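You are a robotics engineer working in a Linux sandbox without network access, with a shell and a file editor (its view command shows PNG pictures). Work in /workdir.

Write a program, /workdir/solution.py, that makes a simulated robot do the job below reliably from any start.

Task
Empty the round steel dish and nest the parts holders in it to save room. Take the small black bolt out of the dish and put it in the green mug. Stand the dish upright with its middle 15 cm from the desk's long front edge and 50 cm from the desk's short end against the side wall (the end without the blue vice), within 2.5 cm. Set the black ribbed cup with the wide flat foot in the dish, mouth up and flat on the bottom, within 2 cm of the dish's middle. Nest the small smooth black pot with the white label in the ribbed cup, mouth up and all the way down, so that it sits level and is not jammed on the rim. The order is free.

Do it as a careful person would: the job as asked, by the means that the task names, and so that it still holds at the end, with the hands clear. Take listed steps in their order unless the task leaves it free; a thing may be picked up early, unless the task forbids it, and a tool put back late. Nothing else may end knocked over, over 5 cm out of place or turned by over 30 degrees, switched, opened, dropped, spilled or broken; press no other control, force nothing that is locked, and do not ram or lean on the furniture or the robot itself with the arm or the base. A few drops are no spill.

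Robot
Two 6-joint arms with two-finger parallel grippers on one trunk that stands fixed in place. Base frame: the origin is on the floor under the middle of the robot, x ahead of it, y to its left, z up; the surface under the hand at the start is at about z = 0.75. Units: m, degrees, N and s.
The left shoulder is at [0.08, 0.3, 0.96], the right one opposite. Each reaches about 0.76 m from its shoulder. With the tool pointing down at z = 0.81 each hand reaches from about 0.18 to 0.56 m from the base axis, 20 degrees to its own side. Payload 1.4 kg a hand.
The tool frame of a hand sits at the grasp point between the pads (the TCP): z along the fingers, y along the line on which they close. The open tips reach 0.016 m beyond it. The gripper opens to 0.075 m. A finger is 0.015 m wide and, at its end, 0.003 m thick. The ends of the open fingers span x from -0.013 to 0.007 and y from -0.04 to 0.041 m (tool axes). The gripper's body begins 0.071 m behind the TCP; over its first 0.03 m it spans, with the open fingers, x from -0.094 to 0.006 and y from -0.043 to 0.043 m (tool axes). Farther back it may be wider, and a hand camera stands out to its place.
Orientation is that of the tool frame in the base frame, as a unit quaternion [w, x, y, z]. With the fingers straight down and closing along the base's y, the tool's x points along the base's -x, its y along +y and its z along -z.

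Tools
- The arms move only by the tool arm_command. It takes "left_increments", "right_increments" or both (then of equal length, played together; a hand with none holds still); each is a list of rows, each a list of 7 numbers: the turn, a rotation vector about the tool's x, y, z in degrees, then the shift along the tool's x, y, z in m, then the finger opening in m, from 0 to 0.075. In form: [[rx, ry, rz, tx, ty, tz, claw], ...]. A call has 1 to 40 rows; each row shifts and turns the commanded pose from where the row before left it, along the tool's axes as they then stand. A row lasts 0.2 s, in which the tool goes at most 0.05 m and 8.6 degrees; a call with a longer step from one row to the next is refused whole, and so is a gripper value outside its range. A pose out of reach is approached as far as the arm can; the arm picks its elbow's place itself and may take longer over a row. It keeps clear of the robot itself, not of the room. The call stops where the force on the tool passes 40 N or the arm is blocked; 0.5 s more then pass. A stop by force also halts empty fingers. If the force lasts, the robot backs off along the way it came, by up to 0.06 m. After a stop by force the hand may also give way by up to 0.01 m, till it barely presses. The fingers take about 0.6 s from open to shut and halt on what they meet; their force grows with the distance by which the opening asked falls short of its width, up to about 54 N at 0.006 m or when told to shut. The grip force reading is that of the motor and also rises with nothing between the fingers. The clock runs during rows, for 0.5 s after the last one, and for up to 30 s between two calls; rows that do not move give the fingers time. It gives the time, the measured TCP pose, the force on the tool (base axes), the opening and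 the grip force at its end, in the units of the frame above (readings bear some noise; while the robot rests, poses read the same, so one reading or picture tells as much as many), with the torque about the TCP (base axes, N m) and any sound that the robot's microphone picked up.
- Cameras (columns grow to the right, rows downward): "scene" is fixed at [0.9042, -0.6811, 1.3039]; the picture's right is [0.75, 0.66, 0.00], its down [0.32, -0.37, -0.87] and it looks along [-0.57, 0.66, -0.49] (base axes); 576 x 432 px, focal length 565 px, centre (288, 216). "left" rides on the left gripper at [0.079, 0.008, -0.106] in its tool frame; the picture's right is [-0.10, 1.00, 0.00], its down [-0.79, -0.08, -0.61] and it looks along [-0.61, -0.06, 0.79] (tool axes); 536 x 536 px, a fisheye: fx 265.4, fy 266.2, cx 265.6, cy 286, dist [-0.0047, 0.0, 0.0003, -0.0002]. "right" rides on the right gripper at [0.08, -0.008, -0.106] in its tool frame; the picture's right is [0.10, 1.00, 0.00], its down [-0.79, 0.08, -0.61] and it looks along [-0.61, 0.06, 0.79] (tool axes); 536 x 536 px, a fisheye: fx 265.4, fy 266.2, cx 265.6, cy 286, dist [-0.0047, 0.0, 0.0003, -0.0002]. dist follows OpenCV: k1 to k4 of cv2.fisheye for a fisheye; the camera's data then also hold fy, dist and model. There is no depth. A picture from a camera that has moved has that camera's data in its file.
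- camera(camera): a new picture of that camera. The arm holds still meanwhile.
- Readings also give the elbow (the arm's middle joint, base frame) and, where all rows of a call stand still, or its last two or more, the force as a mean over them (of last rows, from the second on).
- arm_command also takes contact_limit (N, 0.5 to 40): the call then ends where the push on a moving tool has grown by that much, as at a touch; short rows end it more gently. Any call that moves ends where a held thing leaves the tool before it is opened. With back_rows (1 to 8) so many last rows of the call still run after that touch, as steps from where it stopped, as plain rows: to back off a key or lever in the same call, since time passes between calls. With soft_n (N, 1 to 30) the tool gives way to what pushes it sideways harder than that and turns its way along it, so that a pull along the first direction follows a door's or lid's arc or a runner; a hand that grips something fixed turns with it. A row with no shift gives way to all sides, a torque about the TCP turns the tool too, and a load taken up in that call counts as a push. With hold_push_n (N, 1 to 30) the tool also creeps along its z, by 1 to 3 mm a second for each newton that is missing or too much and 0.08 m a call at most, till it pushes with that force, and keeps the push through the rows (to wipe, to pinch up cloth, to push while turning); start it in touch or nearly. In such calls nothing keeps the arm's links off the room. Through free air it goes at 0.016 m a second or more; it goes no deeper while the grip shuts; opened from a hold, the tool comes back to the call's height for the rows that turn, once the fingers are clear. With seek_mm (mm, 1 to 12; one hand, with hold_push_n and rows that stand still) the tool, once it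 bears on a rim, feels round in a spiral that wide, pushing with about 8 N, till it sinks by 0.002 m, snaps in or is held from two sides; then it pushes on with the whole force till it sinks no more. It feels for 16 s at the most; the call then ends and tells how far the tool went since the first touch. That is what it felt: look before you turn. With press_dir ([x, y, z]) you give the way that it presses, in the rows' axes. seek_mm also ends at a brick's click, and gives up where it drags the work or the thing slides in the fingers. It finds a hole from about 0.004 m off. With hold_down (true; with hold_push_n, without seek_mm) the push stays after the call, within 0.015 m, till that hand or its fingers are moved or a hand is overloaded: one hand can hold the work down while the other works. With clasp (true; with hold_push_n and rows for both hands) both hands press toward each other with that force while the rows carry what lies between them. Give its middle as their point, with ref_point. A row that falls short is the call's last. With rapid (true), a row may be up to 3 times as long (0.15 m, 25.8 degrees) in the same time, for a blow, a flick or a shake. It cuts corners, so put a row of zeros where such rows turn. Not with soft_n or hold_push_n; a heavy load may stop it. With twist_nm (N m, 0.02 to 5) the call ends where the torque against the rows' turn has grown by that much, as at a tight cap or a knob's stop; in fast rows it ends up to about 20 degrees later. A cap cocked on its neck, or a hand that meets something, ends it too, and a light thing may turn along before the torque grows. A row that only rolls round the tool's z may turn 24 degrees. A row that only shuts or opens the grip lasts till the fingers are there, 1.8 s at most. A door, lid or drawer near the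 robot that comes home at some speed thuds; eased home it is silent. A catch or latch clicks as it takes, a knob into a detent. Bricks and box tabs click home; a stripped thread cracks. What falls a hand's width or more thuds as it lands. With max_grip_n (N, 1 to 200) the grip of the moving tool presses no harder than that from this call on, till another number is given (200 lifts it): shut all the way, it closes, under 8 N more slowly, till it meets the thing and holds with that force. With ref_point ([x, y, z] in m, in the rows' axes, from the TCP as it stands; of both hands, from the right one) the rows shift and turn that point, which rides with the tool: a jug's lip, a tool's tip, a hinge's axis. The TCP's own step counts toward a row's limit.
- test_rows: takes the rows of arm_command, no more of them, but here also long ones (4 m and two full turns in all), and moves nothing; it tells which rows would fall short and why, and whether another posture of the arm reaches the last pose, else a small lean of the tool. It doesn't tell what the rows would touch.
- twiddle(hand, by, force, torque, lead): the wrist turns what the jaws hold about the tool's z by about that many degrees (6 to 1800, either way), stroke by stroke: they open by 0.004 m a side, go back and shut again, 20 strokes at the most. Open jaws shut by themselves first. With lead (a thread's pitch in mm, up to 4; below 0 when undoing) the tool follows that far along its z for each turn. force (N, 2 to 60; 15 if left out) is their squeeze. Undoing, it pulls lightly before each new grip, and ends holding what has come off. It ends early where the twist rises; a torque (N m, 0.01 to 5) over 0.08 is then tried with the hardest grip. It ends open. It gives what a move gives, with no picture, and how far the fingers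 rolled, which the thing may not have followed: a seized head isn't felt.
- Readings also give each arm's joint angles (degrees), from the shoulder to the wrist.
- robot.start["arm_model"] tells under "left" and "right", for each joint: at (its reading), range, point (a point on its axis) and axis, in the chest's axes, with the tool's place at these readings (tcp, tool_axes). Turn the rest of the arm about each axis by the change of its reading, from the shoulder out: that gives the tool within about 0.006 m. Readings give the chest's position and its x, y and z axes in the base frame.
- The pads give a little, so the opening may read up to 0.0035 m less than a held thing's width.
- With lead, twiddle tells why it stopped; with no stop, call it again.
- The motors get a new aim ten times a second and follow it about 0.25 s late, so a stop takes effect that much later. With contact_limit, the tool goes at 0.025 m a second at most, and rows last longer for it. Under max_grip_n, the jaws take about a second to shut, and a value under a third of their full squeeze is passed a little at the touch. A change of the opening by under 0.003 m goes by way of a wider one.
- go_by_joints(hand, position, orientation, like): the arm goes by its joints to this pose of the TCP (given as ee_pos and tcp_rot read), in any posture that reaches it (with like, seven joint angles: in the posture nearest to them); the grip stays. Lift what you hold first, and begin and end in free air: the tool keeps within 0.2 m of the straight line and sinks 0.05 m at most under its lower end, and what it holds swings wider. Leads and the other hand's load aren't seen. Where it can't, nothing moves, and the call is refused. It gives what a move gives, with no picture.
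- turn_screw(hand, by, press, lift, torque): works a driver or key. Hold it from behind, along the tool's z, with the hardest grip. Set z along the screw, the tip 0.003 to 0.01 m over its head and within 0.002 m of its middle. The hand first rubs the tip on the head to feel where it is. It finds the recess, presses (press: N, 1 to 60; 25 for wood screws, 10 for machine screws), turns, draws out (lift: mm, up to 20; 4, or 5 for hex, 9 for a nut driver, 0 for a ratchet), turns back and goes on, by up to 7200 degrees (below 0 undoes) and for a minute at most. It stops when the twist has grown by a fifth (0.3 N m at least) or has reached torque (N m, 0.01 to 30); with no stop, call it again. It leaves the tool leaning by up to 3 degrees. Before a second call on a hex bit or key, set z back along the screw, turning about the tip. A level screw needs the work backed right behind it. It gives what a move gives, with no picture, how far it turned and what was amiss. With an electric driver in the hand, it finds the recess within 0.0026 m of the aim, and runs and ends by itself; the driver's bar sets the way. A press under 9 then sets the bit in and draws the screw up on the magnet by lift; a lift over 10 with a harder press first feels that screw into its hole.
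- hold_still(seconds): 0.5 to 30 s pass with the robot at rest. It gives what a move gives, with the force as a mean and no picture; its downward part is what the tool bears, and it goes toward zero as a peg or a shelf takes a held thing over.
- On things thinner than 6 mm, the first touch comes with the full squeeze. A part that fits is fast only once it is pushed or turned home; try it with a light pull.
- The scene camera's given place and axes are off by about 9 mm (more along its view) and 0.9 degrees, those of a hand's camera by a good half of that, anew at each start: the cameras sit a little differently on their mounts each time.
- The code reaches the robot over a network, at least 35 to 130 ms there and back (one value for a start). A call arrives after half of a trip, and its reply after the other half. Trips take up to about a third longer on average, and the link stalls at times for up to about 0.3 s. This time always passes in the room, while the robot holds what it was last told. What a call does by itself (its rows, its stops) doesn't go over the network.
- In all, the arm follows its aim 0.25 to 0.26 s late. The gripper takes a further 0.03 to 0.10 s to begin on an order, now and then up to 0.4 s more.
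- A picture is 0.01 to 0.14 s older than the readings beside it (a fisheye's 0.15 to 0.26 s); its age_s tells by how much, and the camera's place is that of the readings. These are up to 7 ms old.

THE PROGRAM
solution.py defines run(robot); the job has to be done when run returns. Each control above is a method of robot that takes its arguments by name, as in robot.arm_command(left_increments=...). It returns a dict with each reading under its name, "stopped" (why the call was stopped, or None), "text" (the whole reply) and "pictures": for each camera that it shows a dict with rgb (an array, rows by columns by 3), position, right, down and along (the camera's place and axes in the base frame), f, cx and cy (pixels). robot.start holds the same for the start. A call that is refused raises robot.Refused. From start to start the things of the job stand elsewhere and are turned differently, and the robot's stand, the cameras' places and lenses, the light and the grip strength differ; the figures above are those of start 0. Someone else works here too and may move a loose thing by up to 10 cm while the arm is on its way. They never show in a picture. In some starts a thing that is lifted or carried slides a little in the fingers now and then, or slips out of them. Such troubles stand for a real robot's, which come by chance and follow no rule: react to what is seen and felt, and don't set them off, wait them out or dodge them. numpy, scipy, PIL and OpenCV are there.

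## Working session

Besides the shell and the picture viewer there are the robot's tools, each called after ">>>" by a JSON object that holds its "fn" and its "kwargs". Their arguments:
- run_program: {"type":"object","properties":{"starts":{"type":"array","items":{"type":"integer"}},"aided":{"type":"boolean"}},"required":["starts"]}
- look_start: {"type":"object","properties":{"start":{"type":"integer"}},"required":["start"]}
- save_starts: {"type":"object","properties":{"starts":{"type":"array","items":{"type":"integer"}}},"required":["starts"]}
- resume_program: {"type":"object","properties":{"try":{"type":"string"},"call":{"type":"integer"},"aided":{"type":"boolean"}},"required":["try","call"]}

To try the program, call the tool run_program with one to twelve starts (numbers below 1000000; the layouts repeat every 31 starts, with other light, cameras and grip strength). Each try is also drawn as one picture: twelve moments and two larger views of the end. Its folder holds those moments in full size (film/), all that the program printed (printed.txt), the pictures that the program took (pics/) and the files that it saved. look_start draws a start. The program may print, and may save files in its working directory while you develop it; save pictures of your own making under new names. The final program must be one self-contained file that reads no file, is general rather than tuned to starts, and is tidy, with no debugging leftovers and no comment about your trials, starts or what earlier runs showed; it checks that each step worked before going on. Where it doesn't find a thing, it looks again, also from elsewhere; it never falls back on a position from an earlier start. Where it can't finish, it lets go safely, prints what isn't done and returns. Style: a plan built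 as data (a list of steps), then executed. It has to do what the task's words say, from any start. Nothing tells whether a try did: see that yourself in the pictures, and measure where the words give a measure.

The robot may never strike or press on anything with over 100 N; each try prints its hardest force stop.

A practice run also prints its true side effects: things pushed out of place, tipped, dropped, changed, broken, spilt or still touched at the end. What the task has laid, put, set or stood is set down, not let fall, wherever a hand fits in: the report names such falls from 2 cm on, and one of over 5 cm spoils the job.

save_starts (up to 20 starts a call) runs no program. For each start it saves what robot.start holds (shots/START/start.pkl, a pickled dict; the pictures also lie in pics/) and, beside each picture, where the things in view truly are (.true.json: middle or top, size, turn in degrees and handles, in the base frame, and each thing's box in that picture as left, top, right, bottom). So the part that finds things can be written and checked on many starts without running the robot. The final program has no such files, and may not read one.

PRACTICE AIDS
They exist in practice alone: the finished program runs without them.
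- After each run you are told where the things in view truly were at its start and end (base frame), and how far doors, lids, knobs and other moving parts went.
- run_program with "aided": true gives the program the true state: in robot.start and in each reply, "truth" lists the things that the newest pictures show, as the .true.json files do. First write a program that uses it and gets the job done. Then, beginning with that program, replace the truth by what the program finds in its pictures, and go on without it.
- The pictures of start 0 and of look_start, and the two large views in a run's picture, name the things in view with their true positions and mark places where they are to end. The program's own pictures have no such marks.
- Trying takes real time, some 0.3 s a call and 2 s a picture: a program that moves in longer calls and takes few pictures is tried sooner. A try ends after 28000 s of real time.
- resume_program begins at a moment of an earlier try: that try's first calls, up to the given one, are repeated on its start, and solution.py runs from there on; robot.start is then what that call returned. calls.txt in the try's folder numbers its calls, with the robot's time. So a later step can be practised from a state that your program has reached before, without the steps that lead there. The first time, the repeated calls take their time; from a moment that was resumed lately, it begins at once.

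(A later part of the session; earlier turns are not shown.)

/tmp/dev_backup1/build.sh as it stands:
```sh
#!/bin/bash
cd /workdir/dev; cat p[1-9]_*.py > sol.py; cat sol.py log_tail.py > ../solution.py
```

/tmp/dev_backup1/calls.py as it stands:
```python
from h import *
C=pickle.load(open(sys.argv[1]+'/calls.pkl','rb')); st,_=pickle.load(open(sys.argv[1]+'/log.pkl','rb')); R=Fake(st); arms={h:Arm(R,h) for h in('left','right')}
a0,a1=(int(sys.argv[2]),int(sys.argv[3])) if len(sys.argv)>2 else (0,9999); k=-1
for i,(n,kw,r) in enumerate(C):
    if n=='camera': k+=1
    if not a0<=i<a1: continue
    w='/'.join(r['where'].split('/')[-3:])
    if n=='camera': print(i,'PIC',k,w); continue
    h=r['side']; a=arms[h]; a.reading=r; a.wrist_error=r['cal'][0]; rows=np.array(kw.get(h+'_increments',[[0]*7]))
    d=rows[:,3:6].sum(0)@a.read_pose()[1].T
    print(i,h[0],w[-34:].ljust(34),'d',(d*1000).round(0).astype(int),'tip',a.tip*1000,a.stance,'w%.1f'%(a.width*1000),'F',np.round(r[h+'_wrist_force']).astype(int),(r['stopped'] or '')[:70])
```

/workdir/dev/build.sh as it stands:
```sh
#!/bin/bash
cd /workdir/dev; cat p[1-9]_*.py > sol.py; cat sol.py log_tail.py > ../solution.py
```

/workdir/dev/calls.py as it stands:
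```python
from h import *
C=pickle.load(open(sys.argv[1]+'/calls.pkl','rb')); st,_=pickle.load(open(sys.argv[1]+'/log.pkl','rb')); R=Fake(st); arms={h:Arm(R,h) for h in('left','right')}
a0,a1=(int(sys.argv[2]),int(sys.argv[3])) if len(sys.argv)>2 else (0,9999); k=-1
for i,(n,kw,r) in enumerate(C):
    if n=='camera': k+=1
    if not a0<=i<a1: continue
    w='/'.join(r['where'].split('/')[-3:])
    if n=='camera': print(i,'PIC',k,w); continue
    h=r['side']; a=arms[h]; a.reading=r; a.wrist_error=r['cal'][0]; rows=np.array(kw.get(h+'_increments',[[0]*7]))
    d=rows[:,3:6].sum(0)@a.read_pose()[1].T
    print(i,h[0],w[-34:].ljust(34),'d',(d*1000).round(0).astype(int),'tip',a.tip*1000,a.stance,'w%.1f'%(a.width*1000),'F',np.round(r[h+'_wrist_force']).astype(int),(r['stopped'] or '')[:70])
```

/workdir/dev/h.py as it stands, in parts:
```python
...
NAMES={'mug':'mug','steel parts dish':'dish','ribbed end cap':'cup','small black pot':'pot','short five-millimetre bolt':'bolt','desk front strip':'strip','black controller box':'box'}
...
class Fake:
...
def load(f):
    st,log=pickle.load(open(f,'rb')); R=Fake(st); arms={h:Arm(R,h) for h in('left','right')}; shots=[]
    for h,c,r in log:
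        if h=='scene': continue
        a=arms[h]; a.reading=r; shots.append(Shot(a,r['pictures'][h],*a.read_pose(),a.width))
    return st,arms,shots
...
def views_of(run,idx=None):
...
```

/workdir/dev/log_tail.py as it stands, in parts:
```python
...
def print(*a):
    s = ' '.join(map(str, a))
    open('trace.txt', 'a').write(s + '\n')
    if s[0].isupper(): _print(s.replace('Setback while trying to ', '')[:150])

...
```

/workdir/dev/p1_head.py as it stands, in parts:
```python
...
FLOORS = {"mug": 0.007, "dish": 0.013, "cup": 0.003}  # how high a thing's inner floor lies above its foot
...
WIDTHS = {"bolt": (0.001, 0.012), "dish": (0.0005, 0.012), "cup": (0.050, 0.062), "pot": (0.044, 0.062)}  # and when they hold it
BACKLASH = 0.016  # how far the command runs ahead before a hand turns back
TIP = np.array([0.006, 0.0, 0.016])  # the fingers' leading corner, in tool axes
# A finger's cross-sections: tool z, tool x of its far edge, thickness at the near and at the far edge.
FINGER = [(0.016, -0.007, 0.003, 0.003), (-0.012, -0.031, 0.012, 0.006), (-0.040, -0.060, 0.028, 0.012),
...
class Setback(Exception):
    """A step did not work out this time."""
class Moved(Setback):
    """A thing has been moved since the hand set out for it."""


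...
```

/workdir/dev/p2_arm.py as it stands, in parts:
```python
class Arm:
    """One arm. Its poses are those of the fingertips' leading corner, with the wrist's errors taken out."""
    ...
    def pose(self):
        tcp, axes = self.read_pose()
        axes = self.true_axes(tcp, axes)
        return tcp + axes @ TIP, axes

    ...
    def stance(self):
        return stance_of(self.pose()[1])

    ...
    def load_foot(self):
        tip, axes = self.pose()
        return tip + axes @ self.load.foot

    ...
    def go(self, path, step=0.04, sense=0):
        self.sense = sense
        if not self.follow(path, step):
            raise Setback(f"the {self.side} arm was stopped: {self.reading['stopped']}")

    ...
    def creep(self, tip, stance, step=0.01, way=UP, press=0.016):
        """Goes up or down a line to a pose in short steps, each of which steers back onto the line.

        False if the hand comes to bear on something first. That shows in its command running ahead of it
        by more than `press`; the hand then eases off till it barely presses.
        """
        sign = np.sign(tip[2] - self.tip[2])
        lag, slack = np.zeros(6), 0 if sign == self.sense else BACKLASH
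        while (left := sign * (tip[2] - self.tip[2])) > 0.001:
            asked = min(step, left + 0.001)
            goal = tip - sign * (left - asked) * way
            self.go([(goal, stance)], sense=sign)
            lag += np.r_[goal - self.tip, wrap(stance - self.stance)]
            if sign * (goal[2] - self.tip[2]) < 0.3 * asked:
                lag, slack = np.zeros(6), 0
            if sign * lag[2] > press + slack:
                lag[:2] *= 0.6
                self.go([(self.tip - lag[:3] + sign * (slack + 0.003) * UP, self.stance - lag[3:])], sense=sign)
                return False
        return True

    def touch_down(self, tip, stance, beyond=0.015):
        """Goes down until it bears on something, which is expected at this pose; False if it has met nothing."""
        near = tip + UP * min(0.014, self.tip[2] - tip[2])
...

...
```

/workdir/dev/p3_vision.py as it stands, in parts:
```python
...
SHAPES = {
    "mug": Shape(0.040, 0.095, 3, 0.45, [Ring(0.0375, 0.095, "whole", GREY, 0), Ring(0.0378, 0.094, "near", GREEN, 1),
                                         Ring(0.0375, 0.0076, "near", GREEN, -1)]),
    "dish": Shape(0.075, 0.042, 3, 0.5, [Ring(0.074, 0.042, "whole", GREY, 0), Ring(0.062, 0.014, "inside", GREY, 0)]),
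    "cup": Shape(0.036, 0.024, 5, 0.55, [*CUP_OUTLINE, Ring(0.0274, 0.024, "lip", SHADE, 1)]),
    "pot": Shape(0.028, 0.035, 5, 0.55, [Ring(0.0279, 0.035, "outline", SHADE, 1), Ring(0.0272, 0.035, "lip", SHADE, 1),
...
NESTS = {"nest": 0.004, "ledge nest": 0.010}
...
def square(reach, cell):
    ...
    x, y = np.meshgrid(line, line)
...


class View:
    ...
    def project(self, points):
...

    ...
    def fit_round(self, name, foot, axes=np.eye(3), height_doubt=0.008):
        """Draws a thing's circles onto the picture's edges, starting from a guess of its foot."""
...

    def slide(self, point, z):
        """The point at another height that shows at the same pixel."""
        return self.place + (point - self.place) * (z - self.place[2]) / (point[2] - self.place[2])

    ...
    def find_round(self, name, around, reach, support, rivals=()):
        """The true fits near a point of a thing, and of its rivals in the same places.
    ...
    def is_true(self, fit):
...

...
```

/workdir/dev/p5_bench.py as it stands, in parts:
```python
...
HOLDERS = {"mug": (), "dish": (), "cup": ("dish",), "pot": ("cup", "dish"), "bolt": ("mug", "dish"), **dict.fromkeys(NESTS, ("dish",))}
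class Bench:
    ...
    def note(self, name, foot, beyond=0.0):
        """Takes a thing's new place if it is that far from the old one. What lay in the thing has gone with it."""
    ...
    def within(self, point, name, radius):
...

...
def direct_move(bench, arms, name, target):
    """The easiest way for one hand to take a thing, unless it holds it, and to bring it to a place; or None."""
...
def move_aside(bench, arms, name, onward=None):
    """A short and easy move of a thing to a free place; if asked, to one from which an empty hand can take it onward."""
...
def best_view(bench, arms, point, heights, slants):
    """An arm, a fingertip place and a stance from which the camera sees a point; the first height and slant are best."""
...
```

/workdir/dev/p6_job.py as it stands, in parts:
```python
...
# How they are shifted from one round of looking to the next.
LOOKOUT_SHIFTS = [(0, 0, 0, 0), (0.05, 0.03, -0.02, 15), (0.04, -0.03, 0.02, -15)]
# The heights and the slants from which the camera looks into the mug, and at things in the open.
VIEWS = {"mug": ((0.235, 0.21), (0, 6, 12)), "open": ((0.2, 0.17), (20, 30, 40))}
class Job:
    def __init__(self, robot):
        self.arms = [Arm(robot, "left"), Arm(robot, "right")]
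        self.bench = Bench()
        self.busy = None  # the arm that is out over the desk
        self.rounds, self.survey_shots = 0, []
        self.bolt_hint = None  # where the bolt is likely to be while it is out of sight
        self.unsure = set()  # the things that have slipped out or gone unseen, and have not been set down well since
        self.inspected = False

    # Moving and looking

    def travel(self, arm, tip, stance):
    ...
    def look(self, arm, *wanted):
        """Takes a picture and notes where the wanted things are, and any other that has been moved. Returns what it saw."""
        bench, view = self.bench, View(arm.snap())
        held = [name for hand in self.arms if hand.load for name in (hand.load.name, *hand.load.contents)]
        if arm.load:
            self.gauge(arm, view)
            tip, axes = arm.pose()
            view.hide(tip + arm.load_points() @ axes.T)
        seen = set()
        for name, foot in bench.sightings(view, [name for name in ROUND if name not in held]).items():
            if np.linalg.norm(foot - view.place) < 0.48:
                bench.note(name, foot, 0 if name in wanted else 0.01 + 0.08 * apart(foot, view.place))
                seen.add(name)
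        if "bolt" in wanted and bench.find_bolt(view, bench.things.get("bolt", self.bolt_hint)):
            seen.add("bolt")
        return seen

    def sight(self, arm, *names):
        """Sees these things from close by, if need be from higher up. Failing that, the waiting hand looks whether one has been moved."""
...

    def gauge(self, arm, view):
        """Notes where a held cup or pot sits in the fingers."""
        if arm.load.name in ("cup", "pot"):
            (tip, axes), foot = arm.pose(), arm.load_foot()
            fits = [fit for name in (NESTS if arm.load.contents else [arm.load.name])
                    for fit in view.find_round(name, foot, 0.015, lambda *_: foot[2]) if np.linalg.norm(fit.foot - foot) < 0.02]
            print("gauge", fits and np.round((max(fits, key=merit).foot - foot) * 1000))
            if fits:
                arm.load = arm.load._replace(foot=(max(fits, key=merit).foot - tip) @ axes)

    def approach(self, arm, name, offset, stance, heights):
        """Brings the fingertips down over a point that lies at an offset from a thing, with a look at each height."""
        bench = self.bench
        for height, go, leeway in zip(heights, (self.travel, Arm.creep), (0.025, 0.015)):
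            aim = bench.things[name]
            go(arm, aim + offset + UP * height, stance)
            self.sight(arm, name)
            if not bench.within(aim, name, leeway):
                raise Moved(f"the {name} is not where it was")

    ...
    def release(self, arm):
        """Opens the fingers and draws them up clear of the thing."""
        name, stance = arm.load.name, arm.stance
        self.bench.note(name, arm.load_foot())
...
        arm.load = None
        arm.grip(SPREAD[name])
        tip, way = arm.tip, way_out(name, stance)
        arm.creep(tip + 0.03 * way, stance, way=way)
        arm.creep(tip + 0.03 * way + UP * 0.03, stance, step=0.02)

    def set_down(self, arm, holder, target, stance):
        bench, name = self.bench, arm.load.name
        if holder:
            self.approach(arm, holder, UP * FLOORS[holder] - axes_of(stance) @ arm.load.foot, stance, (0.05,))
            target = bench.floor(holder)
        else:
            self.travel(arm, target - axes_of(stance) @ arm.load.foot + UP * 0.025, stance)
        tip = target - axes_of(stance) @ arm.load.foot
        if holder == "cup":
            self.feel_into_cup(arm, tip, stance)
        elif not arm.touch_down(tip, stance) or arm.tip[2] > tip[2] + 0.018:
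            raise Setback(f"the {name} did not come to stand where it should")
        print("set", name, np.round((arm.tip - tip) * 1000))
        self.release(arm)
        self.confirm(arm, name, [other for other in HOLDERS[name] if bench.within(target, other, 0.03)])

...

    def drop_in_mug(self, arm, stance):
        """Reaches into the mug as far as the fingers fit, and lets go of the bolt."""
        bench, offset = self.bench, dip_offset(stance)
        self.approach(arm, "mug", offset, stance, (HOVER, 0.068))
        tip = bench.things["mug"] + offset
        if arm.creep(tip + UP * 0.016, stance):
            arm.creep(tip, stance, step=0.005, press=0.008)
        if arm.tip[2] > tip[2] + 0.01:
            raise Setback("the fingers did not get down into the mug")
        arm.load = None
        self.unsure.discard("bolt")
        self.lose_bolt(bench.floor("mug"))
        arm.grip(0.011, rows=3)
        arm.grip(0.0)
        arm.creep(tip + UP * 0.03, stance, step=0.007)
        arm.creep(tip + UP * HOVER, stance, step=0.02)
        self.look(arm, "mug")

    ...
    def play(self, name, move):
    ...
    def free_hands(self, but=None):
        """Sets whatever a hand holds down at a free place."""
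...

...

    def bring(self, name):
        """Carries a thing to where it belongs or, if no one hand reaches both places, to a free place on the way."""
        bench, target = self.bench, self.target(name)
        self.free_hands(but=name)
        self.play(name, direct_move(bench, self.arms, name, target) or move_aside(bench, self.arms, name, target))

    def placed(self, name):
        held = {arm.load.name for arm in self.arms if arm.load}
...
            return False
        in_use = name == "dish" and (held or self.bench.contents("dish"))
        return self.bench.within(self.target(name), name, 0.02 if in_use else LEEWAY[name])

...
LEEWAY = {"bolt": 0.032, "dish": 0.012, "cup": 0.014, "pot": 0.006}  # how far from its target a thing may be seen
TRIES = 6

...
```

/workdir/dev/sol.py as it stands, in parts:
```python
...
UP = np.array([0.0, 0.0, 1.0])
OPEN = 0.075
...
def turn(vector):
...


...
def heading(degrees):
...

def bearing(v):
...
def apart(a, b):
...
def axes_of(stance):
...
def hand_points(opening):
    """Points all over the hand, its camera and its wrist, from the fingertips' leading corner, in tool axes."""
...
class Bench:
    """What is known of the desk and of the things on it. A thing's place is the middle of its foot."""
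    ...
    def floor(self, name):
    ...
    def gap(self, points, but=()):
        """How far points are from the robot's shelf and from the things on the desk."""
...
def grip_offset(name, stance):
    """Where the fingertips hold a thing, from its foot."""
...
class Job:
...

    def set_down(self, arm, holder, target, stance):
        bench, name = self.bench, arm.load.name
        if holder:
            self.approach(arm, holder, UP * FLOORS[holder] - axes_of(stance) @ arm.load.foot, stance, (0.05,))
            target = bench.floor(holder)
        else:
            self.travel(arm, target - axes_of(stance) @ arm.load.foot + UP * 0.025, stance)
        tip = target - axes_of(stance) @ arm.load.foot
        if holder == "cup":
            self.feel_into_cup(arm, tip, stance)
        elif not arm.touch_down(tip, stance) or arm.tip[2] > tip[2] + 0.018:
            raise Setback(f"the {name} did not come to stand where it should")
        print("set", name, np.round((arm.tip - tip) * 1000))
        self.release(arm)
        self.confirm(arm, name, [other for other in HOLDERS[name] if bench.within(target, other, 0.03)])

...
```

```bash
cd /workdir && cat > dev/t26.py <<'EOF'
# pot into cup: true offset at the first stall (ahead, left; from the truth at the hover plus the tip's move), relative yaw, heights
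from h import *
for run in sys.argv[1:]:
    C=pickle.load(open(run+'/calls.pkl','rb')); st,_=pickle.load(open(run+'/log.pkl','rb')); R=Fake(st); arms={h:Arm(R,h) for h in('left','right')}
    def tip(i):
        r=C[i][2]; a=arms[r['side']]; a.reading=r; a.wrist_error=r['cal'][0]; return a.tip,a.stance,r[r['side']+'_wrist_force'][2]
    def T(r): return {NAMES[t['name']]:t for t in r.get('truth',[]) if t['name'] in NAMES}
    for i,(n,kw,r) in enumerate(C[:-1]):
        if n=='camera' and 'feel_into' in C[i+1][2]['where']:
            t=T(r); p0,s,_=tip(i-1); rel=np.array(t['pot']['centre'])-t['cup']['centre']; j=i+1; first=None
            while 'feel_into' in C[j][2]['where']:
                p,_,F=tip(j); d=rel+p-p0
                if first is None and (d[2]<0.028): first=d
                last=d; j+=1
                if F>=4.5 and 'stall' not in dir(): stall=d
            while C[j][0]!='camera': j+=1
            e=T(C[j][2]); h=heading(s[0]); l=heading(s[0]+90); f=lambda d:np.round(np.array([d@h,d@l,d[2]-.005])*1000).astype(int).tolist()
            mv=np.array(e['cup']['centre'])-t['cup']['centre']
            print(run[5:],'lean%d'%s[1],'entry',f(first),'stall',f(stall) if 'stall' in dir() else None,'last',f(last),'cup moved',f(mv)[:2],'yaw %d -> %d'%((t['pot']['yaw']-t['cup']['yaw'])%360,(e['pot']['yaw']-e['cup']['yaw'])%360),'tilt',t['pot']['tilt'],e['pot']['tilt'],'seat',round((e['pot']['centre'][2]-.781)*1000))
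            if 'stall' in dir(): del stall
EOF
python3 dev/t26.py runs/01[789]_*
```

```text
017_start12 lean19 entry [-2, 1, 21] stall [1, 1, 5] last [1, 1, 6] cup moved [1, 0] yaw 185 -> 183 tilt 1 1 seat 6
017_start13 lean20 entry [0, 0, 22] stall [0, 0, 4] last [1, 0, 4] cup moved [1, -1] yaw 154 -> 155 tilt 1 0 seat 4
017_start14 lean20 entry [-1, 0, 19] stall [6, -1, 7] last [7, -1, 7] cup moved [10, -1] yaw 352 -> 354 tilt 0 1 seat 8
017_start3 lean25 entry [0, 0, 20] stall [6, 1, 7] last [10, 2, 7] cup moved [11, 0] yaw 224 -> 226 tilt 1 2 seat 7
017_start4 lean29 entry [0, -3, 20] stall [6, -3, 19] last [17, -3, 8] cup moved [17, -3] yaw 66 -> 65 tilt 1 1 seat 9
017_start5 lean29 entry [-2, 0, 20] stall [2, 0, 20] last [2, -1, 5] cup moved [2, -2] yaw 1 -> 0 tilt 1 0 seat 4
018_start15 lean40 entry [3, 0, 21] stall [5, 0, 8] last [9, 1, 9] cup moved [9, 0] yaw 198 -> 198 tilt 1 2 seat 9
018_start15 lean40 entry [0, 0, 21] stall None last [2, -1, 6] cup moved [3, -1] yaw 199 -> 200 tilt 3 4 seat 8
018_start16 lean20 entry [-1, -1, 22] stall [3, 0, 19] last [1, 0, 4] cup moved [1, -2] yaw 151 -> 155 tilt 1 0 seat 4
018_start17 lean15 entry [0, -1, 20] stall [0, -1, 6] last [0, -1, 7] cup moved [-1, -1] yaw 20 -> 21 tilt 1 1 seat 7
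018_start18 lean30 entry [-1, 0, 20] stall None last [4, -1, 9] cup moved [4, 0] yaw 319 -> 318 tilt 0 2 seat 9
018_start19 lean20 entry [-1, 1, 19] stall None last [3, 0, 6] cup moved [3, 0] yaw 226 -> 228 tilt 1 1 seat 6
018_start21 lean25 entry [0, 1, 20] stall None last [1, -2, 6] cup moved [1, -1] yaw 31 -> 28 tilt 1 1 seat 5
018_start22 lean20 entry [0, 1, 21] stall [0, 0, 8] last [1, 0, 8] cup moved [0, 0] yaw 8 -> 8 tilt 0 1 seat 8
018_start23 lean25 entry [-1, -1, 20] stall [-1, -1, 19] last [2, -1, 9] cup moved [3, 2] yaw 62 -> 62 tilt 3 3 seat 9
019_start24 lean34 entry [1, 1, 21] stall None last [8, 0, 7] cup moved [7, -2] yaw 277 -> 278 tilt 1 2 seat 7
019_start25 lean20 entry [2, 0, 20] stall [2, 1, 19] last [4, -1, 8] cup moved [4, -1] yaw 15 -> 16 tilt 1 1 seat 9
019_start26 lean15 entry [-1, 2, 20] stall [-1, 1, 8] last [-1, 1, 8] cup moved [-1, 0] yaw 195 -> 195 tilt 0 1 seat 9
019_start27 lean24 entry [-1, 0, 21] stall None last [2, 0, 9] cup moved [2, 0] yaw 115 -> 114 tilt 0 1 seat 9
019_start28 lean24 entry [-2, 0, 19] stall [-2, 1, 2] last [-1, 1, 3] cup moved [-1, 1] yaw 281 -> 283 tilt 1 0 seat 4
019_start29 lean14 entry [-2, 0, 22] stall [-2, 1, 8] last [-1, 1, 8] cup moved [-1, 1] yaw 321 -> 321 tilt 1 1 seat 9
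019_start30 lean25 entry [-2, 1, 16] stall [2, 1, 7] last [3, 1, 8] cup moved [4, 0] yaw 320 -> 320 tilt 1 1 seat 9
019_start31 lean19 entry [1, -2, 21] stall None last [2, -2, 4] cup moved [2, -2] yaw 179 -> 180 tilt 0 0 seat 4
019_start32 lean20 entry [5, -1, 22] stall [3, 1, 20] last [2, 1, 9] cup moved [3, -1] yaw 13 -> 12 tilt 1 1 seat 9
019_start33 lean25 entry [-1, 0, 20] stall None last [3, 1, 7] cup moved [3, 1] yaw 96 -> 98 tilt 0 0 seat 7
019_start37 lean20 entry [0, -1, 20] stall [-1, -1, 20] last [-1, -3, 19] cup moved [-5, 1] yaw 290 -> 318 tilt 0 0 seat -14
019_start37 lean14 entry [-3, 0, 23] stall [-1, 1, 8] last [0, 0, 7] cup moved [-1, -1] yaw 299 -> 300 tilt 1 1 seat 8
019_start41 lean15 entry [-1, 0, 21] stall [1, -1, 18] last [2, 0, 9] cup moved [6, -2] yaw 163 -> 161 tilt 1 15 seat 14
019_start41 lean14 entry [-1, -1, 21] stall [-1, 0, 14] last [0, 0, 13] cup moved [2, -1] yaw 160 -> 156 tilt 15 17 seat 14
```

```bash
cd /workdir && cat > dev/t27.py <<'EOF'
# cup's true offset from the dish (ahead, left along the placing yaw) after its own set-down and at the end
from h import *
rows=[]
for run in sys.argv[1:]:
    st,log=pickle.load(open(run+'/log.pkl','rb')); R=Fake(st); arms={h:Arm(R,h) for h in('left','right')}; first=None
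    for i,(h,c,r) in enumerate(log):
        T={NAMES[t['name']]:np.array(t['centre']) for t in r.get('truth',[]) if t['name'] in NAMES and 'centre' in t}
        if 'cup' in T and 'dish' in T and apart(T['cup'],T['dish'])<0.03 and not (r['load'] and r['load'][0]=='cup'):
            if first is None: a=arms[h]; a.reading=r; a.wrist_error=r['cal'][0]; s=a.stance; first=T['cup']-T['dish']; reach=apart(T['dish'],a.base); b=bearing(T['dish']-a.base)
            last=T['cup']-T['dish']
    f=lambda d:[round(d@heading(b)*1000),round(d@heading(b+90)*1000)]
    rows.append((round(reach*1000),round(s[1]),round(s[0]-b),f(first),f(last)))
for r in sorted(rows): print(*r,end=' | ')
b=Bench(); b.things={'dish':np.array([.5,0,.75])}
for lean in range(10,45,5):
    s=np.array([0,lean,0.]); print('\n',lean,[round(1000*b.gap(b.floor('dish')+[-d,0,0]+grip_offset('cup',s)+hand_points(OPEN)@axes_of(s).T).min(),1) for d in (0,.005,.01)],end='')
print(arms['left'].wrist)
EOF
python3 dev/t27.py runs/01[789]_*; python3 dev/calls.py runs/019_start27 | awk '/PIC 9 /,/recover/' | cut -c1-150 | head -24; cat runs/019_start27/trace.txt | head
```

```text
341 41 4 [10, -3] [0, 1] | 344 16 -4 [2, -1] [6, -2] | 436 15 -11 [-1, 1] [-3, 1] | 442 31 1 [7, 1] [7, -1] | 458 15 -4 [-1, 0] [-2, 0] | 482 16 0 [3, -1] [-1, -5] | 483 15 2 [0, 1] [0, 1] | 498 21 3 [1, -1] [5, -1] | 499 20 4 [0, -1] [2, -2] | 499 21 -6 [3, -2] [12, 1] | 500 20 -7 [2, -1] [4, -2] | 500 26 -57 [-1, 1] [0, 0] | 501 26 4 [4, 1] [7, 1] | 502 21 4 [2, 0] [4, -1] | 502 25 3 [1, 2] [2, 0] | 503 20 24 [2, -2] [6, -3] | 504 20 3 [3, -3] [7, -3] | 505 20 -6 [1, -1] [2, 1] | 517 26 39 [0, 0] [1, 0] | 524 31 -1 [5, 2] [7, -1] | 526 26 -1 [2, 1] [4, 2] | 528 26 -4 [3, -3] [14, -4] | 529 26 -3 [1, -1] [3, -1] | 554 31 1 [2, 0] [7, -1] | 557 31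 12 [7, 2] [14, 0] | 582 38 -2 [7, 0] [8, -3] | 
 10 [np.float64(22.2), np.float64(21.2), np.float64(19.6)]
 15 [np.float64(22.3), np.float64(21.0), np.float64(19.0)]
 20 [np.float64(21.3), np.float64(19.5), np.float64(17.7)]
 25 [np.float64(19.9), np.float64(17.9), np.float64(16.4)]
 30 [np.float64(18.3), np.float64(16.2), np.float64(14.8)]
 35 [np.float64(16.6), np.float64(14.4), np.float64(13.0)]
 40 [np.float64(14.8), np.float64(12.5), np.float64(11.0)][-0.  -0.  -0.2]
31 PIC 9 approach/sight/look
32 r take/touch_down/creep              d [  1   3 -10] tip [568.4 -42.5 788.7] [ 80.   25.3 -10.6] w25.7 F [-5 -2  2] 
33 r take/touch_down/creep              d [ -5   0 -10] tip [562.5 -43.4 774.7] [ 79.7  25.1 -10. ] w25.7 F [7 2 1] 
34 r take/touch_down/creep              d [ 1  1 -2] tip [562.6 -44.2 772.9] [79.7 25.  -9.7] w25.7 F [-13  -5   1] 
35 r take/touch_down/creep              d [ 1  2 -5] tip [563.  -42.1 766.7] [80.  24.8 -9.6] w25.7 F [-9 -4  0] 
36 r take/touch_down/creep              d [ 1  0 -5] tip [565.6 -40.1 764. ] [ 79.9  25.2 -10.6] w25.7 F [2 0 2] 
37 r take/touch_down/creep              d [-2 -2 -5] tip [565.5 -40.4 763.2] [ 80.   25.2 -10.5] w25.7 F [5 2 3] 
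38 r take/touch_down/creep              d [-2 -2 -5] tip [565.7 -40.8 763.1] [ 79.9  25.3 -10.7] w25.7 F [5 2 4] 
39 r take/touch_down/creep              d [3 3 8] tip [565.5 -40.  763.6] [ 79.8  25.7 -11.1] w25.7 F [12  5  2] 
40 r play/take/grip                     d [0 0 0] tip [564.7 -40.1 762. ] [ 79.8  25.7 -11.1] w11.8 F [4 1 2] 
41 r take/touch_down/creep              d [-1 -2 -5] tip [565.2 -40.5 761.6] [ 79.9  25.2 -10.4] w11.8 F [-10  -4   2] 
42 r take/touch_down/creep              d [-1 -2 -5] tip [565.4 -41.3 761.8] [ 79.8  25.3 -10.5] w11.8 F [4 2 5] 
43 r take/touch_down/creep              d [-2 -1 -5] tip [565.4 -41.3 761.5] [ 79.8  25.1 -10.5] w11.8 F [0 0 4] 
44 r take/touch_down/creep              d [ 3  2 11] tip [565.3 -40.8 762.1] [ 79.6  25.1 -10.7] w11.8 F [4 1 3] 
45 r play/take/grip                     d [0 0 0] tip [567.3 -40.  765.6] [ 79.5  25.5 -11.3] w0.0 F [4 2 3] 
46 r take/release/grip                  d [0 0 0] tip [565.6 -41.3 763.3] [ 79.6  25.3 -11.2] w26.2 F [2 1 4] 
47 r take/release/creep                 d [ 0  0 10] tip [563.5 -42.1 763.6] [ 79.7  24.9 -10.6] w26.2 F [-4 -4  0] 
48 r take/release/creep                 d [ 2  1 10] tip [562.  -43.1 764.5] [ 79.6  24.7 -10.7] w26.2 F [ 5  1 -1] 
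49 r take/release/creep                 d [ 3  1 10] tip [564.8 -43.  774.7] [ 79.3  25.5 -11.3] w26.2 F [12  6 -2] 
50 r take/release/creep                 d [ 1  2 10] tip [562.9 -42.6 778.7] [ 79.4  25.1 -10.8] w26.2 F [-1 -1 -2] 
51 r take/release/creep                 d [ 2  1 10] tip [567.5 -40.  790.6] [ 79.3  25.7 -11.7] w26.2 F [-1  0 -2] 
52 r take/release/creep                 d [-2 -1  4] tip [566.8 -41.3 798.1] [ 79.5  25.6 -11.6] w26.2 F [ 6  4 -1] 
53 r take/release/creep                 d [-1  0 20] tip [563.8 -41.6 812.8] [ 79.6  25.2 -11. ] w26.2 F [-4 -2 -3] 
54 r take/release/creep                 d [ 2  0 11] tip [565.5 -40.6 824.9] [ 79.6  25.2 -11.1] w26.2 F [-4 -2 -2] 
bolt in dish 48
bolt right 2.9 [ 80.  25. -10.] [ 0. 20.  0.]
bolt in dish 39
bolt in dish 34
Setback while trying to put the bolt in the mug: the fingers did not get hold of the bolt
bolt right 3.2 [-70.  10.  20.] [ 0. 20.  0.]
bolt in dish 75
bolt in dish 72
bolt in mug 51
dish left 0.4 [ 10.  20. -22.] [ 30.  20. -22.]
```

```bash
cd /workdir && cat > dev/t28.py <<'EOF'
# pot tilt from its mouth, held and nested
from h import *
SHAPES['mouth']=SHAPES['pot']._replace(rings=SHAPES['pot'].rings[:2])
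def tilt_of(v,name,top):
    fits=[]
    for swing in square(20,5).reshape(-1,3):
        ax=turn(np.radians(swing)); f=v.fit_round(name,top-ax@UP*0.035,ax); fits.append((round(float(f.quality),2),round(float(np.linalg.norm(swing)))))
    return max(fits),fits[40][0]
for run in sys.argv[1:]:
    st,log=pickle.load(open(run+'/log.pkl','rb')); o=[]
    idx=[i for i,(h,c,r) in enumerate(log) if (r['load'] and r['load'][0]=='pot') or ('set_down' in r['where'] and not r['load'] and apart(log[min(i+1,len(log)-1)][2]['things']['pot'],r['things']['cup'])<0.02 and apart(np.array(r[h+'_ee_pos']),r['things']['cup'])<0.1)]
    for i,v in views_of(run,idx).items():
        v.mask=v.bare
        if v.load: tip,ax=v.arm.pose(); top=tip+ax@log[i+1][2]['load'][2]+UP*0.035 if log[i+1][2]['load'] else tip+ax@v.load[2]+UP*0.035
        else: top=log[i+1][2]['things']['pot']+UP*0.035
        t=time.time(); a=tilt_of(v,'mouth',top); t=time.time()-t; b=tilt_of(v,'pot',top)
        o.append(f"{'H' if v.load else 'N'}{v.tilt.get('pot')}: {a[0][1]}({a[0][0]},{a[1]}) {b[0][1]}({b[0][0]},{b[1]})".replace('0.','.'))
    print(run[5:].replace('start',''),' | '.join(o))
print(t)
EOF
python3 dev/t28.py runs/01[789]_*
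```

```text
017_12 H0: 0(.92,.92) 0(.87,.87) | H1: 0(.9,.9) 0(.82,.82) | N1: 0(.82,.82) 0(.65,.65)
017_13 H1: 0(.9,.9) 0(.88,.88) | H1: 0(.92,.92) 0(.82,.82) | N0: 0(.83,.83) 0(.7,.7)
017_14 H1: 0(.91,.91) 0(.89,.89) | H0: 0(.85,.85) 0(.74,.74) | N1: 0(.81,.81) 0(.68,.68)
017_3 H0: 0(.86,.86) 0(.81,.81) | H1: 0(.81,.81) 0(.76,.76) | N2: 0(.8,.8) 0(.73,.73)
017_4 H0: 0(.78,.78) 0(.76,.76) | H1: 0(.81,.81) 0(.75,.75) | N1: 0(.83,.83) 0(.74,.74) | N1: 0(.86,.86) 0(.68,.68)
017_5 H0: 0(.89,.89) 0(.85,.85) | H1: 0(.75,.75) 0(.73,.73) | N0: 5(.82,.72) 5(.69,.61)
018_15 H0: 0(.85,.85) 0(.77,.77) | H1: 0(.77,.77) 0(.68,.68) | N2: 7(.67,.6) 5(.58,.53) | N2: 7(.74,.6) 7(.61,.53) | H3: 0(.77,.77) 5(.58,.45) | H3: 0(.82,.82) 5(.58,.44) | H3: 0(.82,.82) 5(.73,.53) | N4: 5(.7,.53) 5(.61,.45) | N4: 7(.74,.51) 7(.69,.51)
018_16 H0: 0(.88,.88) 0(.81,.81) | H1: 0(.88,.88) 0(.77,.77) | N0: 0(.8,.8) 0(.64,.64)
018_17 H1: 0(.79,.79) 0(.74,.74) | H1: 0(.86,.86) 0(.76,.76) | N1: 0(.71,.71) 0(.6,.6)
018_18 H0: 0(.91,.91) 0(.83,.83) | H0: 0(.74,.74) 0(.7,.7) | N2: 5(.7,.68) 0(.58,.58)
018_19 H0: 0(.78,.78) 0(.78,.78) | H1: 0(.81,.81) 0(.79,.79) | N1: 5(.74,.71) 5(.59,.58)
018_21 H0: 0(.87,.87) 0(.75,.75) | H1: 0(.83,.83) 0(.74,.74) | N1: 0(.86,.86) 0(.73,.73)
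018_22 H0: 0(.79,.79) 0(.81,.81) | H0: 0(.65,.65) 0(.67,.67) | N1: 0(.76,.76) 0(.6,.6)
018_23 H0: 0(.9,.9) 0(.84,.84) | H3: 0(.67,.67) 0(.69,.69) | N3: 0(.87,.87) 0(.69,.69)
019_24 H0: 0(.78,.78) 0(.7,.7) | H1: 0(.81,.81) 0(.78,.78) | N2: 0(.77,.77) 0(.66,.66)
019_25 H0: 0(.86,.86) 0(.77,.77) | H1: 0(.81,.81) 0(.79,.79) | N1: 0(.81,.81) 0(.64,.64)
019_26 H0: 0(.94,.94) 0(.85,.85) | H0: 0(.93,.93) 0(.82,.82) | N1: 0(.83,.83) 0(.66,.66)
019_27 H0: 0(.91,.91) 0(.85,.85) | H0: 0(.84,.84) 0(.81,.81) | N1: 5(.73,.71) 0(.55,.55)
019_28 H1: 0(.85,.85) 0(.78,.78) | H1: 0(.83,.83) 0(.8,.8) | N0: 5(.69,.67) 5(.57,.57)
019_29 H1: 0(.87,.87) 0(.8,.8) | H1: 0(.84,.84) 0(.73,.73) | N1: 0(.85,.85) 0(.66,.66)
019_30 H1: 0(.88,.88) 0(.84,.84) | H1: 0(.64,.64) 0(.67,.67) | N1: 0(.83,.83) 0(.63,.63)
019_31 H0: 0(.77,.77) 0(.77,.77) | H0: 0(.8,.8) 0(.76,.76) | N0: 5(.82,.76) 5(.67,.65)
019_32 H1: 0(.8,.8) 0(.79,.79) | H1: 0(.82,.82) 0(.79,.79) | N1: 0(.84,.84) 0(.65,.65)
019_33 H1: 0(.89,.89) 0(.76,.76) | H0: 0(.73,.73) 0(.72,.72) | N0: 0(.86,.86) 0(.72,.72)
019_37 H0: 0(.87,.87) 0(.81,.81) | H0: 0(.78,.78) 0(.76,.76) | H1: 0(.87,.87) 0(.82,.82) | H1: 0(.86,.86) 0(.81,.81) | N1: 5(.77,.73) 0(.62,.62)
019_41 H0: 0(.81,.81) 0(.81,.81) | H1: 0(.77,.77) 0(.74,.74) | N15: 16(.75,.48) 16(.66,.39) | N15: 11(.77,.6) 20(.75,.58) | N15: 7(.77,.72) 7(.75,.64) | H15: 16(.81,.39) 16(.68,.39) | H15: 11(.82,.4) 16(.68,.42) | N17: 16(.8,.41) 16(.68,.44)
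0.3008260726928711
```

```bash
cd /workdir && cat > /tmp/ed.py <<'EOF'
def sub(f,a,b,n=1):
    s=open(f).read(); assert s.count(a)==n,(f,a,s.count(a)); open(f,'w').write(s.replace(a,b))
def between(f,a,b,new):
    s=open(f).read(); i=s.index(a); j=s.index(b,i); open(f,'w').write(s[:i]+new+s[j:])
H,A,V,S,B,J=('/workdir/dev/'+n for n in('p1_head.py','p2_arm.py','p3_vision.py','p4_survey.py','p5_bench.py','p6_job.py'))
EOF
python3 - <<'EOF'
exec(open('/tmp/ed.py').read())
sub(H,'''BACKLASH = 0.016  # how far the command runs ahead before a hand turns back
''','''BACKLASH = 0.016  # how far the command runs ahead before a hand turns back
SPRING = 540  # the push of a hand, in N for each m that its command runs ahead
''')
sub(A,'''        False if the hand comes to bear on something first. That shows in its command running ahead of it
        by more than `press`; the hand then eases off till it barely presses.
''','''        False if the hand comes to bear on something first. That shows in its command running ahead of it
        by more than `press`, or in the force that goes with that; the hand then eases off till it barely presses.
''')
sub(A,'''            if sign * lag[2] > press + slack:
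                lag[:2] *= 0.6
                self.go([(self.tip - lag[:3] + sign * (slack + 0.003) * UP, self.stance - lag[3:])], sense=sign)
                return False
''','''            lead, push = sign * lag[2] - slack, -sign * self.reading[self.side + "_wrist_force"][2] / SPRING
            if max(lead, push) > press:
                back = [*0.6 * lag[:2], sign * max(lead - 0.003, push - 0.005)]
                self.go([(self.tip - back, self.stance - lag[3:])], sense=sign)
                return False
''')
sub(V,'''    def slide(self, point, z):''','''    def fit_askew(self, name, foot):
        """The foot under a thing's top if the picture shows the thing near this place and clearly tilted; or None."""
        rise, fits = UP * SHAPES[name].height, []
        for swing in square(20, 5).reshape(-1, 3):
            axes = turn(np.radians(swing))
            fit = self.fit_round(name, foot + rise - axes @ rise, axes)
            fits.append((fit._replace(foot=fit.foot + axes @ rise - rise), np.linalg.norm(swing)))
        fit, tilt = max(fits, key=lambda pair: pair[0].quality)
        return fit.foot if tilt > 9 and self.is_true(fit) else None

    def slide(self, point, z):''')
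sub(J,'LOOKOUT_SHIFTS = [(0, 0, 0, 0), (0.05, 0.03, -0.02, 15), (0.04, -0.03, 0.02, -15)]','LOOKOUT_SHIFTS = [(0, 0, 0, 0), (0.035, -0.04, -0.02, 15), (0.01, -0.03, 0.02, -15)]')
sub(J,'''        self.inspected = False

    # Moving''','''        self.askew = False  # whether the pot has been seen tilted since it was last let go
        self.inspected = False

    # Moving''')
sub(J,'''        if "bolt" in wanted and bench.find_bolt''','''        if "pot" in wanted and (foot := view.fit_askew("pot", bench.things["pot"])) is not None:
            bench.note("pot", foot)
            seen.add("pot")
            self.askew = True
        if "bolt" in wanted and bench.find_bolt''')
between(J,'    def gauge(self','    def approach(','''    def gauge(self, arm, view):
        """Notes where a held cup or pot sits in the fingers."""
        if arm.load.name in ("cup", "pot"):
            (tip, axes), foot = arm.pose(), arm.load_foot()
            fits = [fit for name in (NESTS if arm.load.contents else [arm.load.name])
                    for fit in view.find_round(name, foot, 0.015, lambda *_: foot[2]) if np.linalg.norm(fit.foot - foot) < 0.02]
            print("gauge", fits and np.round((max(fits, key=merit).foot - foot) * 1000))
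            if fits:
                foot = max(fits, key=merit).foot
                arm.load = arm.load._replace(foot=(foot - tip) @ axes)
            if arm.load.name == "pot" and view.fit_askew("pot", foot) is not None:
                self.askew = True

''')
sub(J,'''        self.unsure -= {name, *arm.load.contents}
''','''        self.unsure -= {name, *arm.load.contents}
        self.askew &= name != "pot"
''')
between(J,'    def set_down(self','    def drop_in_mug(','''    def aim_into(self, arm, holder, stance):
        """Holds the load over a holder and looks. Returns where the fingertips will be once it stands in there."""
        self.approach(arm, holder, UP * FLOORS[holder] - axes_of(stance) @ arm.load.foot, stance, (0.05,))
        return self.bench.floor(holder) - axes_of(stance) @ arm.load.foot

    def set_down(self, arm, holder, target, stance):
        name = arm.load.name
        if holder == "cup":
            self.nest(arm, stance)
        else:
            if holder:
                # The more the hand leans, the farther outward it pushes what it sets down.
                tip = self.aim_into(arm, holder, stance) - 0.0002 * stance[1] * heading(bearing(target - arm.base))
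            else:
                tip = target - axes_of(stance) @ arm.load.foot
                self.travel(arm, tip + UP * 0.025, stance)
            if not arm.touch_down(tip, stance) or arm.tip[2] > tip[2] + 0.018:
                raise Setback(f"the {name} did not come to stand where it should")
            print("set", name, np.round((arm.tip - tip) * 1000))
        self.release(arm)
        self.confirm(arm, name, [other for other in HOLDERS[name] if self.bench.within(target, other, 0.03)])

    def nest(self, arm, stance):
        """Lowers the pot into the cup. While it comes to bear on the rim, it is lifted and aimed anew, a little to one side."""
        for nudge in [0 * UP, *0.0015 * heading(stance[0] + np.array([180, 0, 90, -90]))]:
            tip = self.aim_into(arm, "cup", stance) + nudge
            if self.askew:
                raise Moved("the pot hangs askew in the fingers")
            arm.creep(tip + UP * 0.026, stance, step=0.006, press=0.011)
            for _ in range(2):
                arm.creep(tip - UP * 0.012, stance, step=0.004, press=0.011)
                print("rim", np.round((arm.tip - tip) * 1000))
                if arm.tip[2] < tip[2] + 0.01:
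                    return
        raise Setback("the pot did not go down into the cup")

    def confirm(self, arm, name, holders):
        """Sees a thing stand upright where it was set down, and what holds it; if need be from another place."""
        self.unsure.add(name)
        if (missing := {name, *holders} - self.look(arm, name, *holders)) and not self.askew:
            if view := best_view(self.bench, [arm], self.bench.things[name], *VIEWS["open"]):
                self.travel(*view)
            self.sight(arm, *missing)
        if name == "pot" and self.askew:
            raise Moved("the pot sits askew")
        self.unsure.discard(name)

''')
between(J,'    def bring(self','    def placed(','''    def bring(self, name):
        """Carries a thing to where it belongs.

        It goes to a free place first if no one hand reaches both places, or if it has to be stood level again.
        """
        bench, target = self.bench, self.target(name)
        self.free_hands(but=name)
        move = None if name == "pot" and self.askew else direct_move(bench, self.arms, name, target)
        self.play(name, move or move_aside(bench, self.arms, name, target))

''')
sub(H,'''    """A thing has been moved since the hand set out for it."""''','''    """A thing is not as the hand expected, but has been seen as it is now."""''')
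sub(J,'''        if name in held | self.unsure - {"bolt"}:
''','''        if name in held | self.unsure - {"bolt"} or name == "pot" and self.askew:
''')
sub(J,'TRIES = 6','TRIES = 8')
EOF
bash dev/build.sh; cat > /tmp/c.py <<'EOF'
import sys; sys.path.insert(0,'/workdir/dev')
from h import *
# false 'askew' on any look that wants the pot
n=0
for run in sys.argv[1:]:
    st,log=pickle.load(open(run+'/log.pkl','rb'))
    idx=[i for i,(h,c,r) in enumerate(log[:-1]) if 'look_round' not in r['where'] and 'inspect' not in r['where'] and not r['load'] and 'pot' in r['things'] and apart(np.array(r[h+'_ee_pos']),r['things']['pot'])<0.11]
    for i,v in views_of(run,idx).items():
        n+=1; f=v.fit_askew('pot',log[i+1][2]['things']['pot'])
        if f is not None or (v.tilt.get('pot') or 0)>8: print(run[5:],i,v.r['where'][-30:],'tilt',v.tilt.get('pot'),None if f is None else np.round((f-v.T['pot'])*1000))
print(n)
EOF
python3 /tmp/c.py runs/01[789]_*
```

```text
017_start12 18 /play/take/approach/sight/look tilt 0 [ 1. -0. -4.]
018_start18 25 /play/take/approach/sight/look tilt 0 [-0. -2. -2.]
019_start29 16 ing/play/set_down/confirm/look tilt 0 [ 3. -1. -8.]
019_start41 28 ing/play/set_down/confirm/look tilt 15 [-3.  1.  8.]
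019_start41 29 ay/set_down/confirm/sight/look tilt 15 [-6.  3.  4.]
019_start41 30 ay/set_down/confirm/sight/look tilt 15 None
019_start41 33 /play/take/approach/sight/look tilt 15 [-4.  0.  3.]
019_start41 34 /play/take/approach/sight/look tilt 15 [-4.  2. 10.]
019_start41 37 ing/play/set_down/confirm/look tilt 17 [-4.  1.  8.]
114
```

```bash
cd /workdir && python3 - <<'EOF'
exec(open('/tmp/ed.py').read())
between(V,'    def fit_askew(self','    def slide(','''    def fit_askew(self, name, foot):
        """The foot under a thing's top if the picture shows the thing near this place and clearly tilted; or None."""
        rise, level, tilted = UP * SHAPES[name].height, [], []
        for swing in square(20, 5).reshape(-1, 3):
            axes = turn(np.radians(swing))
            fit = self.fit_round(name, foot + rise - axes @ rise, axes)
            (level if np.linalg.norm(swing) < 6 else tilted).append(fit._replace(foot=fit.foot + axes @ rise - rise))
        level, tilted = (max(fits, key=lambda fit: fit.quality) for fits in (level, tilted))
        print("askew", round(level.quality, 2), round(tilted.quality, 2))
        return tilted.foot if self.is_true(tilted) and tilted.quality > level.quality + 0.09 else None

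''')
EOF
bash dev/build.sh; cat > /tmp/c.py <<'EOF'
import sys; sys.path.insert(0,'/workdir/dev')
from h import *
import sol
L=[]; sol.print=lambda *a:L.append(a[1:])
m=[]
for run in sys.argv[1:]:
    st,log=pickle.load(open(run+'/log.pkl','rb'))
    idx=[i for i,(h,c,r) in enumerate(log[:-1]) if 'look_round' not in r['where'] and 'inspect' not in r['where'] and 'pot' in r['things'] and (r['load'][0]=='pot' if r['load'] else apart(np.array(r[h+'_ee_pos']),r['things']['pot'])<0.11)]
    for i,v in views_of(run,idx).items():
        v.mask=v.bare; foot=log[i+1][2]['things']['pot']
        if v.load: tip,ax=v.arm.pose(); foot=tip+ax@(log[i+1][2]['load'] or v.load)[2]
        f=v.fit_askew('pot',foot); d=L[-1][1]-L[-1][0]
        if d>0.04 or (v.tilt.get('pot') or 0)>8: print(run[5:],i,v.r['where'][-22:],'held' if v.load else '','tilt',v.tilt.get('pot'),*L[-1],f is not None)
        m.append(d)
print(len(m),np.percentile(m,[5,50,90]).round(2)*100)
EOF
python3 /tmp/c.py runs/01[789]_*
```

```text
017_start12 18 ke/approach/sight/look  tilt 0 0.15 0.95 True
018_start15 29 ay/set_down/sight/look  tilt 2 0.56 0.61 False
018_start15 44 ay/set_down/sight/look  tilt 4 0.62 0.69 False
019_start41 28 /set_down/confirm/look  tilt 15 0.42 0.66 True
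019_start41 29 own/confirm/sight/look  tilt 15 0.64 0.75 True
019_start41 30 own/confirm/sight/look  tilt 15 0.73 0.75 False
019_start41 33 ke/approach/sight/look  tilt 15 0.57 0.73 True
019_start41 34 ke/approach/sight/look  tilt 15 0.55 0.73 True
019_start41 35 t/bring/play/take/look held tilt 15 0.42 0.68 True
019_start41 36 wn/approach/sight/look held tilt 15 0.42 0.68 True
019_start41 37 /set_down/confirm/look  tilt 17 0.48 0.68 True
173 [-30. -22.  -2.]
```

```bash
cd /workdir && cat > /tmp/d.py <<'EOF'
import sys; sys.path.insert(0,'/workdir/dev')
from h import *
for run,i in (('runs/017_start12',18),('runs/019_start41',28),('runs/019_start41',33)):
    st,log=pickle.load(open(run+'/log.pkl','rb')); v=views_of(run,[i])[i]; foot=log[i+1][2]['things']['pot']; rise=UP*.035; F=[]
    for swing in square(20,5).reshape(-1,3):
        ax=turn(np.radians(swing)); F.append((v.fit_round('pot',foot+rise-ax@rise,ax),swing))
    print(np.round((foot-v.T['pot'])*1000),max(F,key=lambda p:p[0].quality),v.fit_round('pot',v.T['pot'])[2:],v.project(foot))
EOF
python3 /tmp/d.py
```

```text
[ 4.  7. -6.] (Fit(name='pot', foot=array([0.4, 0.3, 0.7]), quality=np.float64(0.9504849395119133), weakest=np.float64(0.9504849395119133), seen=np.float64(0.5), length=np.float64(0.07710639511382968)), array([-15,  10,   0])) (np.float64(0.9429122733442927), np.float64(0.9429122733442927), np.float64(0.5138888888888888), np.float64(0.09008516934168734)) [233.1  -2.4]
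[-2.  2.  3.] (Fit(name='pot', foot=array([ 0.4, -0.3,  0.8]), quality=np.float64(0.661467542911907), weakest=np.float64(0.35703288799986493), seen=np.float64(1.0), length=np.float64(0.25343004373632283)), array([ -5, -15,   0])) (np.float64(0.4011215290469019), np.float64(0.14821747970945615), np.float64(1.0), np.float64(0.25104815960686433)) [263.1 235.4]
[-2. -1.  5.] (Fit(name='pot', foot=array([ 0.4, -0.3,  0.8]), quality=np.float64(0.7271237952311845), weakest=np.float64(0.7031811109426602), seen=np.float64(1.0), length=np.float64(0.2753048723486518)), array([ -5, -20,   0])) (np.float64(0.44112146847043165), np.float64(0.4986832419696102), np.float64(1.0), np.float64(0.2465190301979391)) [267.8 177.4]
```

```bash
cd /workdir && python3 - <<'EOF'
exec(open('/tmp/ed.py').read())
sub(V,'if self.is_true(tilted) and tilted.quality > level.quality + 0.09 else None','if tilted.seen > 0.6 and tilted.quality > max(level.quality + 0.09, SHAPES[name].quality) else None')
EOF
bash dev/build.sh; python3 /tmp/c.py runs/019_start41 runs/017_start12
```

```text
019_start41 28 /set_down/confirm/look  tilt 15 0.42 0.66 True
019_start41 29 own/confirm/sight/look  tilt 15 0.64 0.75 True
019_start41 30 own/confirm/sight/look  tilt 15 0.73 0.75 False
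019_start41 33 ke/approach/sight/look  tilt 15 0.57 0.73 True
019_start41 34 ke/approach/sight/look  tilt 15 0.55 0.73 True
019_start41 35 t/bring/play/take/look held tilt 15 0.42 0.68 True
019_start41 36 wn/approach/sight/look held tilt 15 0.42 0.68 True
019_start41 37 /set_down/confirm/look  tilt 17 0.48 0.68 True
017_start12 18 ke/approach/sight/look  tilt 0 0.15 0.95 False
19 [-29.   0.  26.]
```

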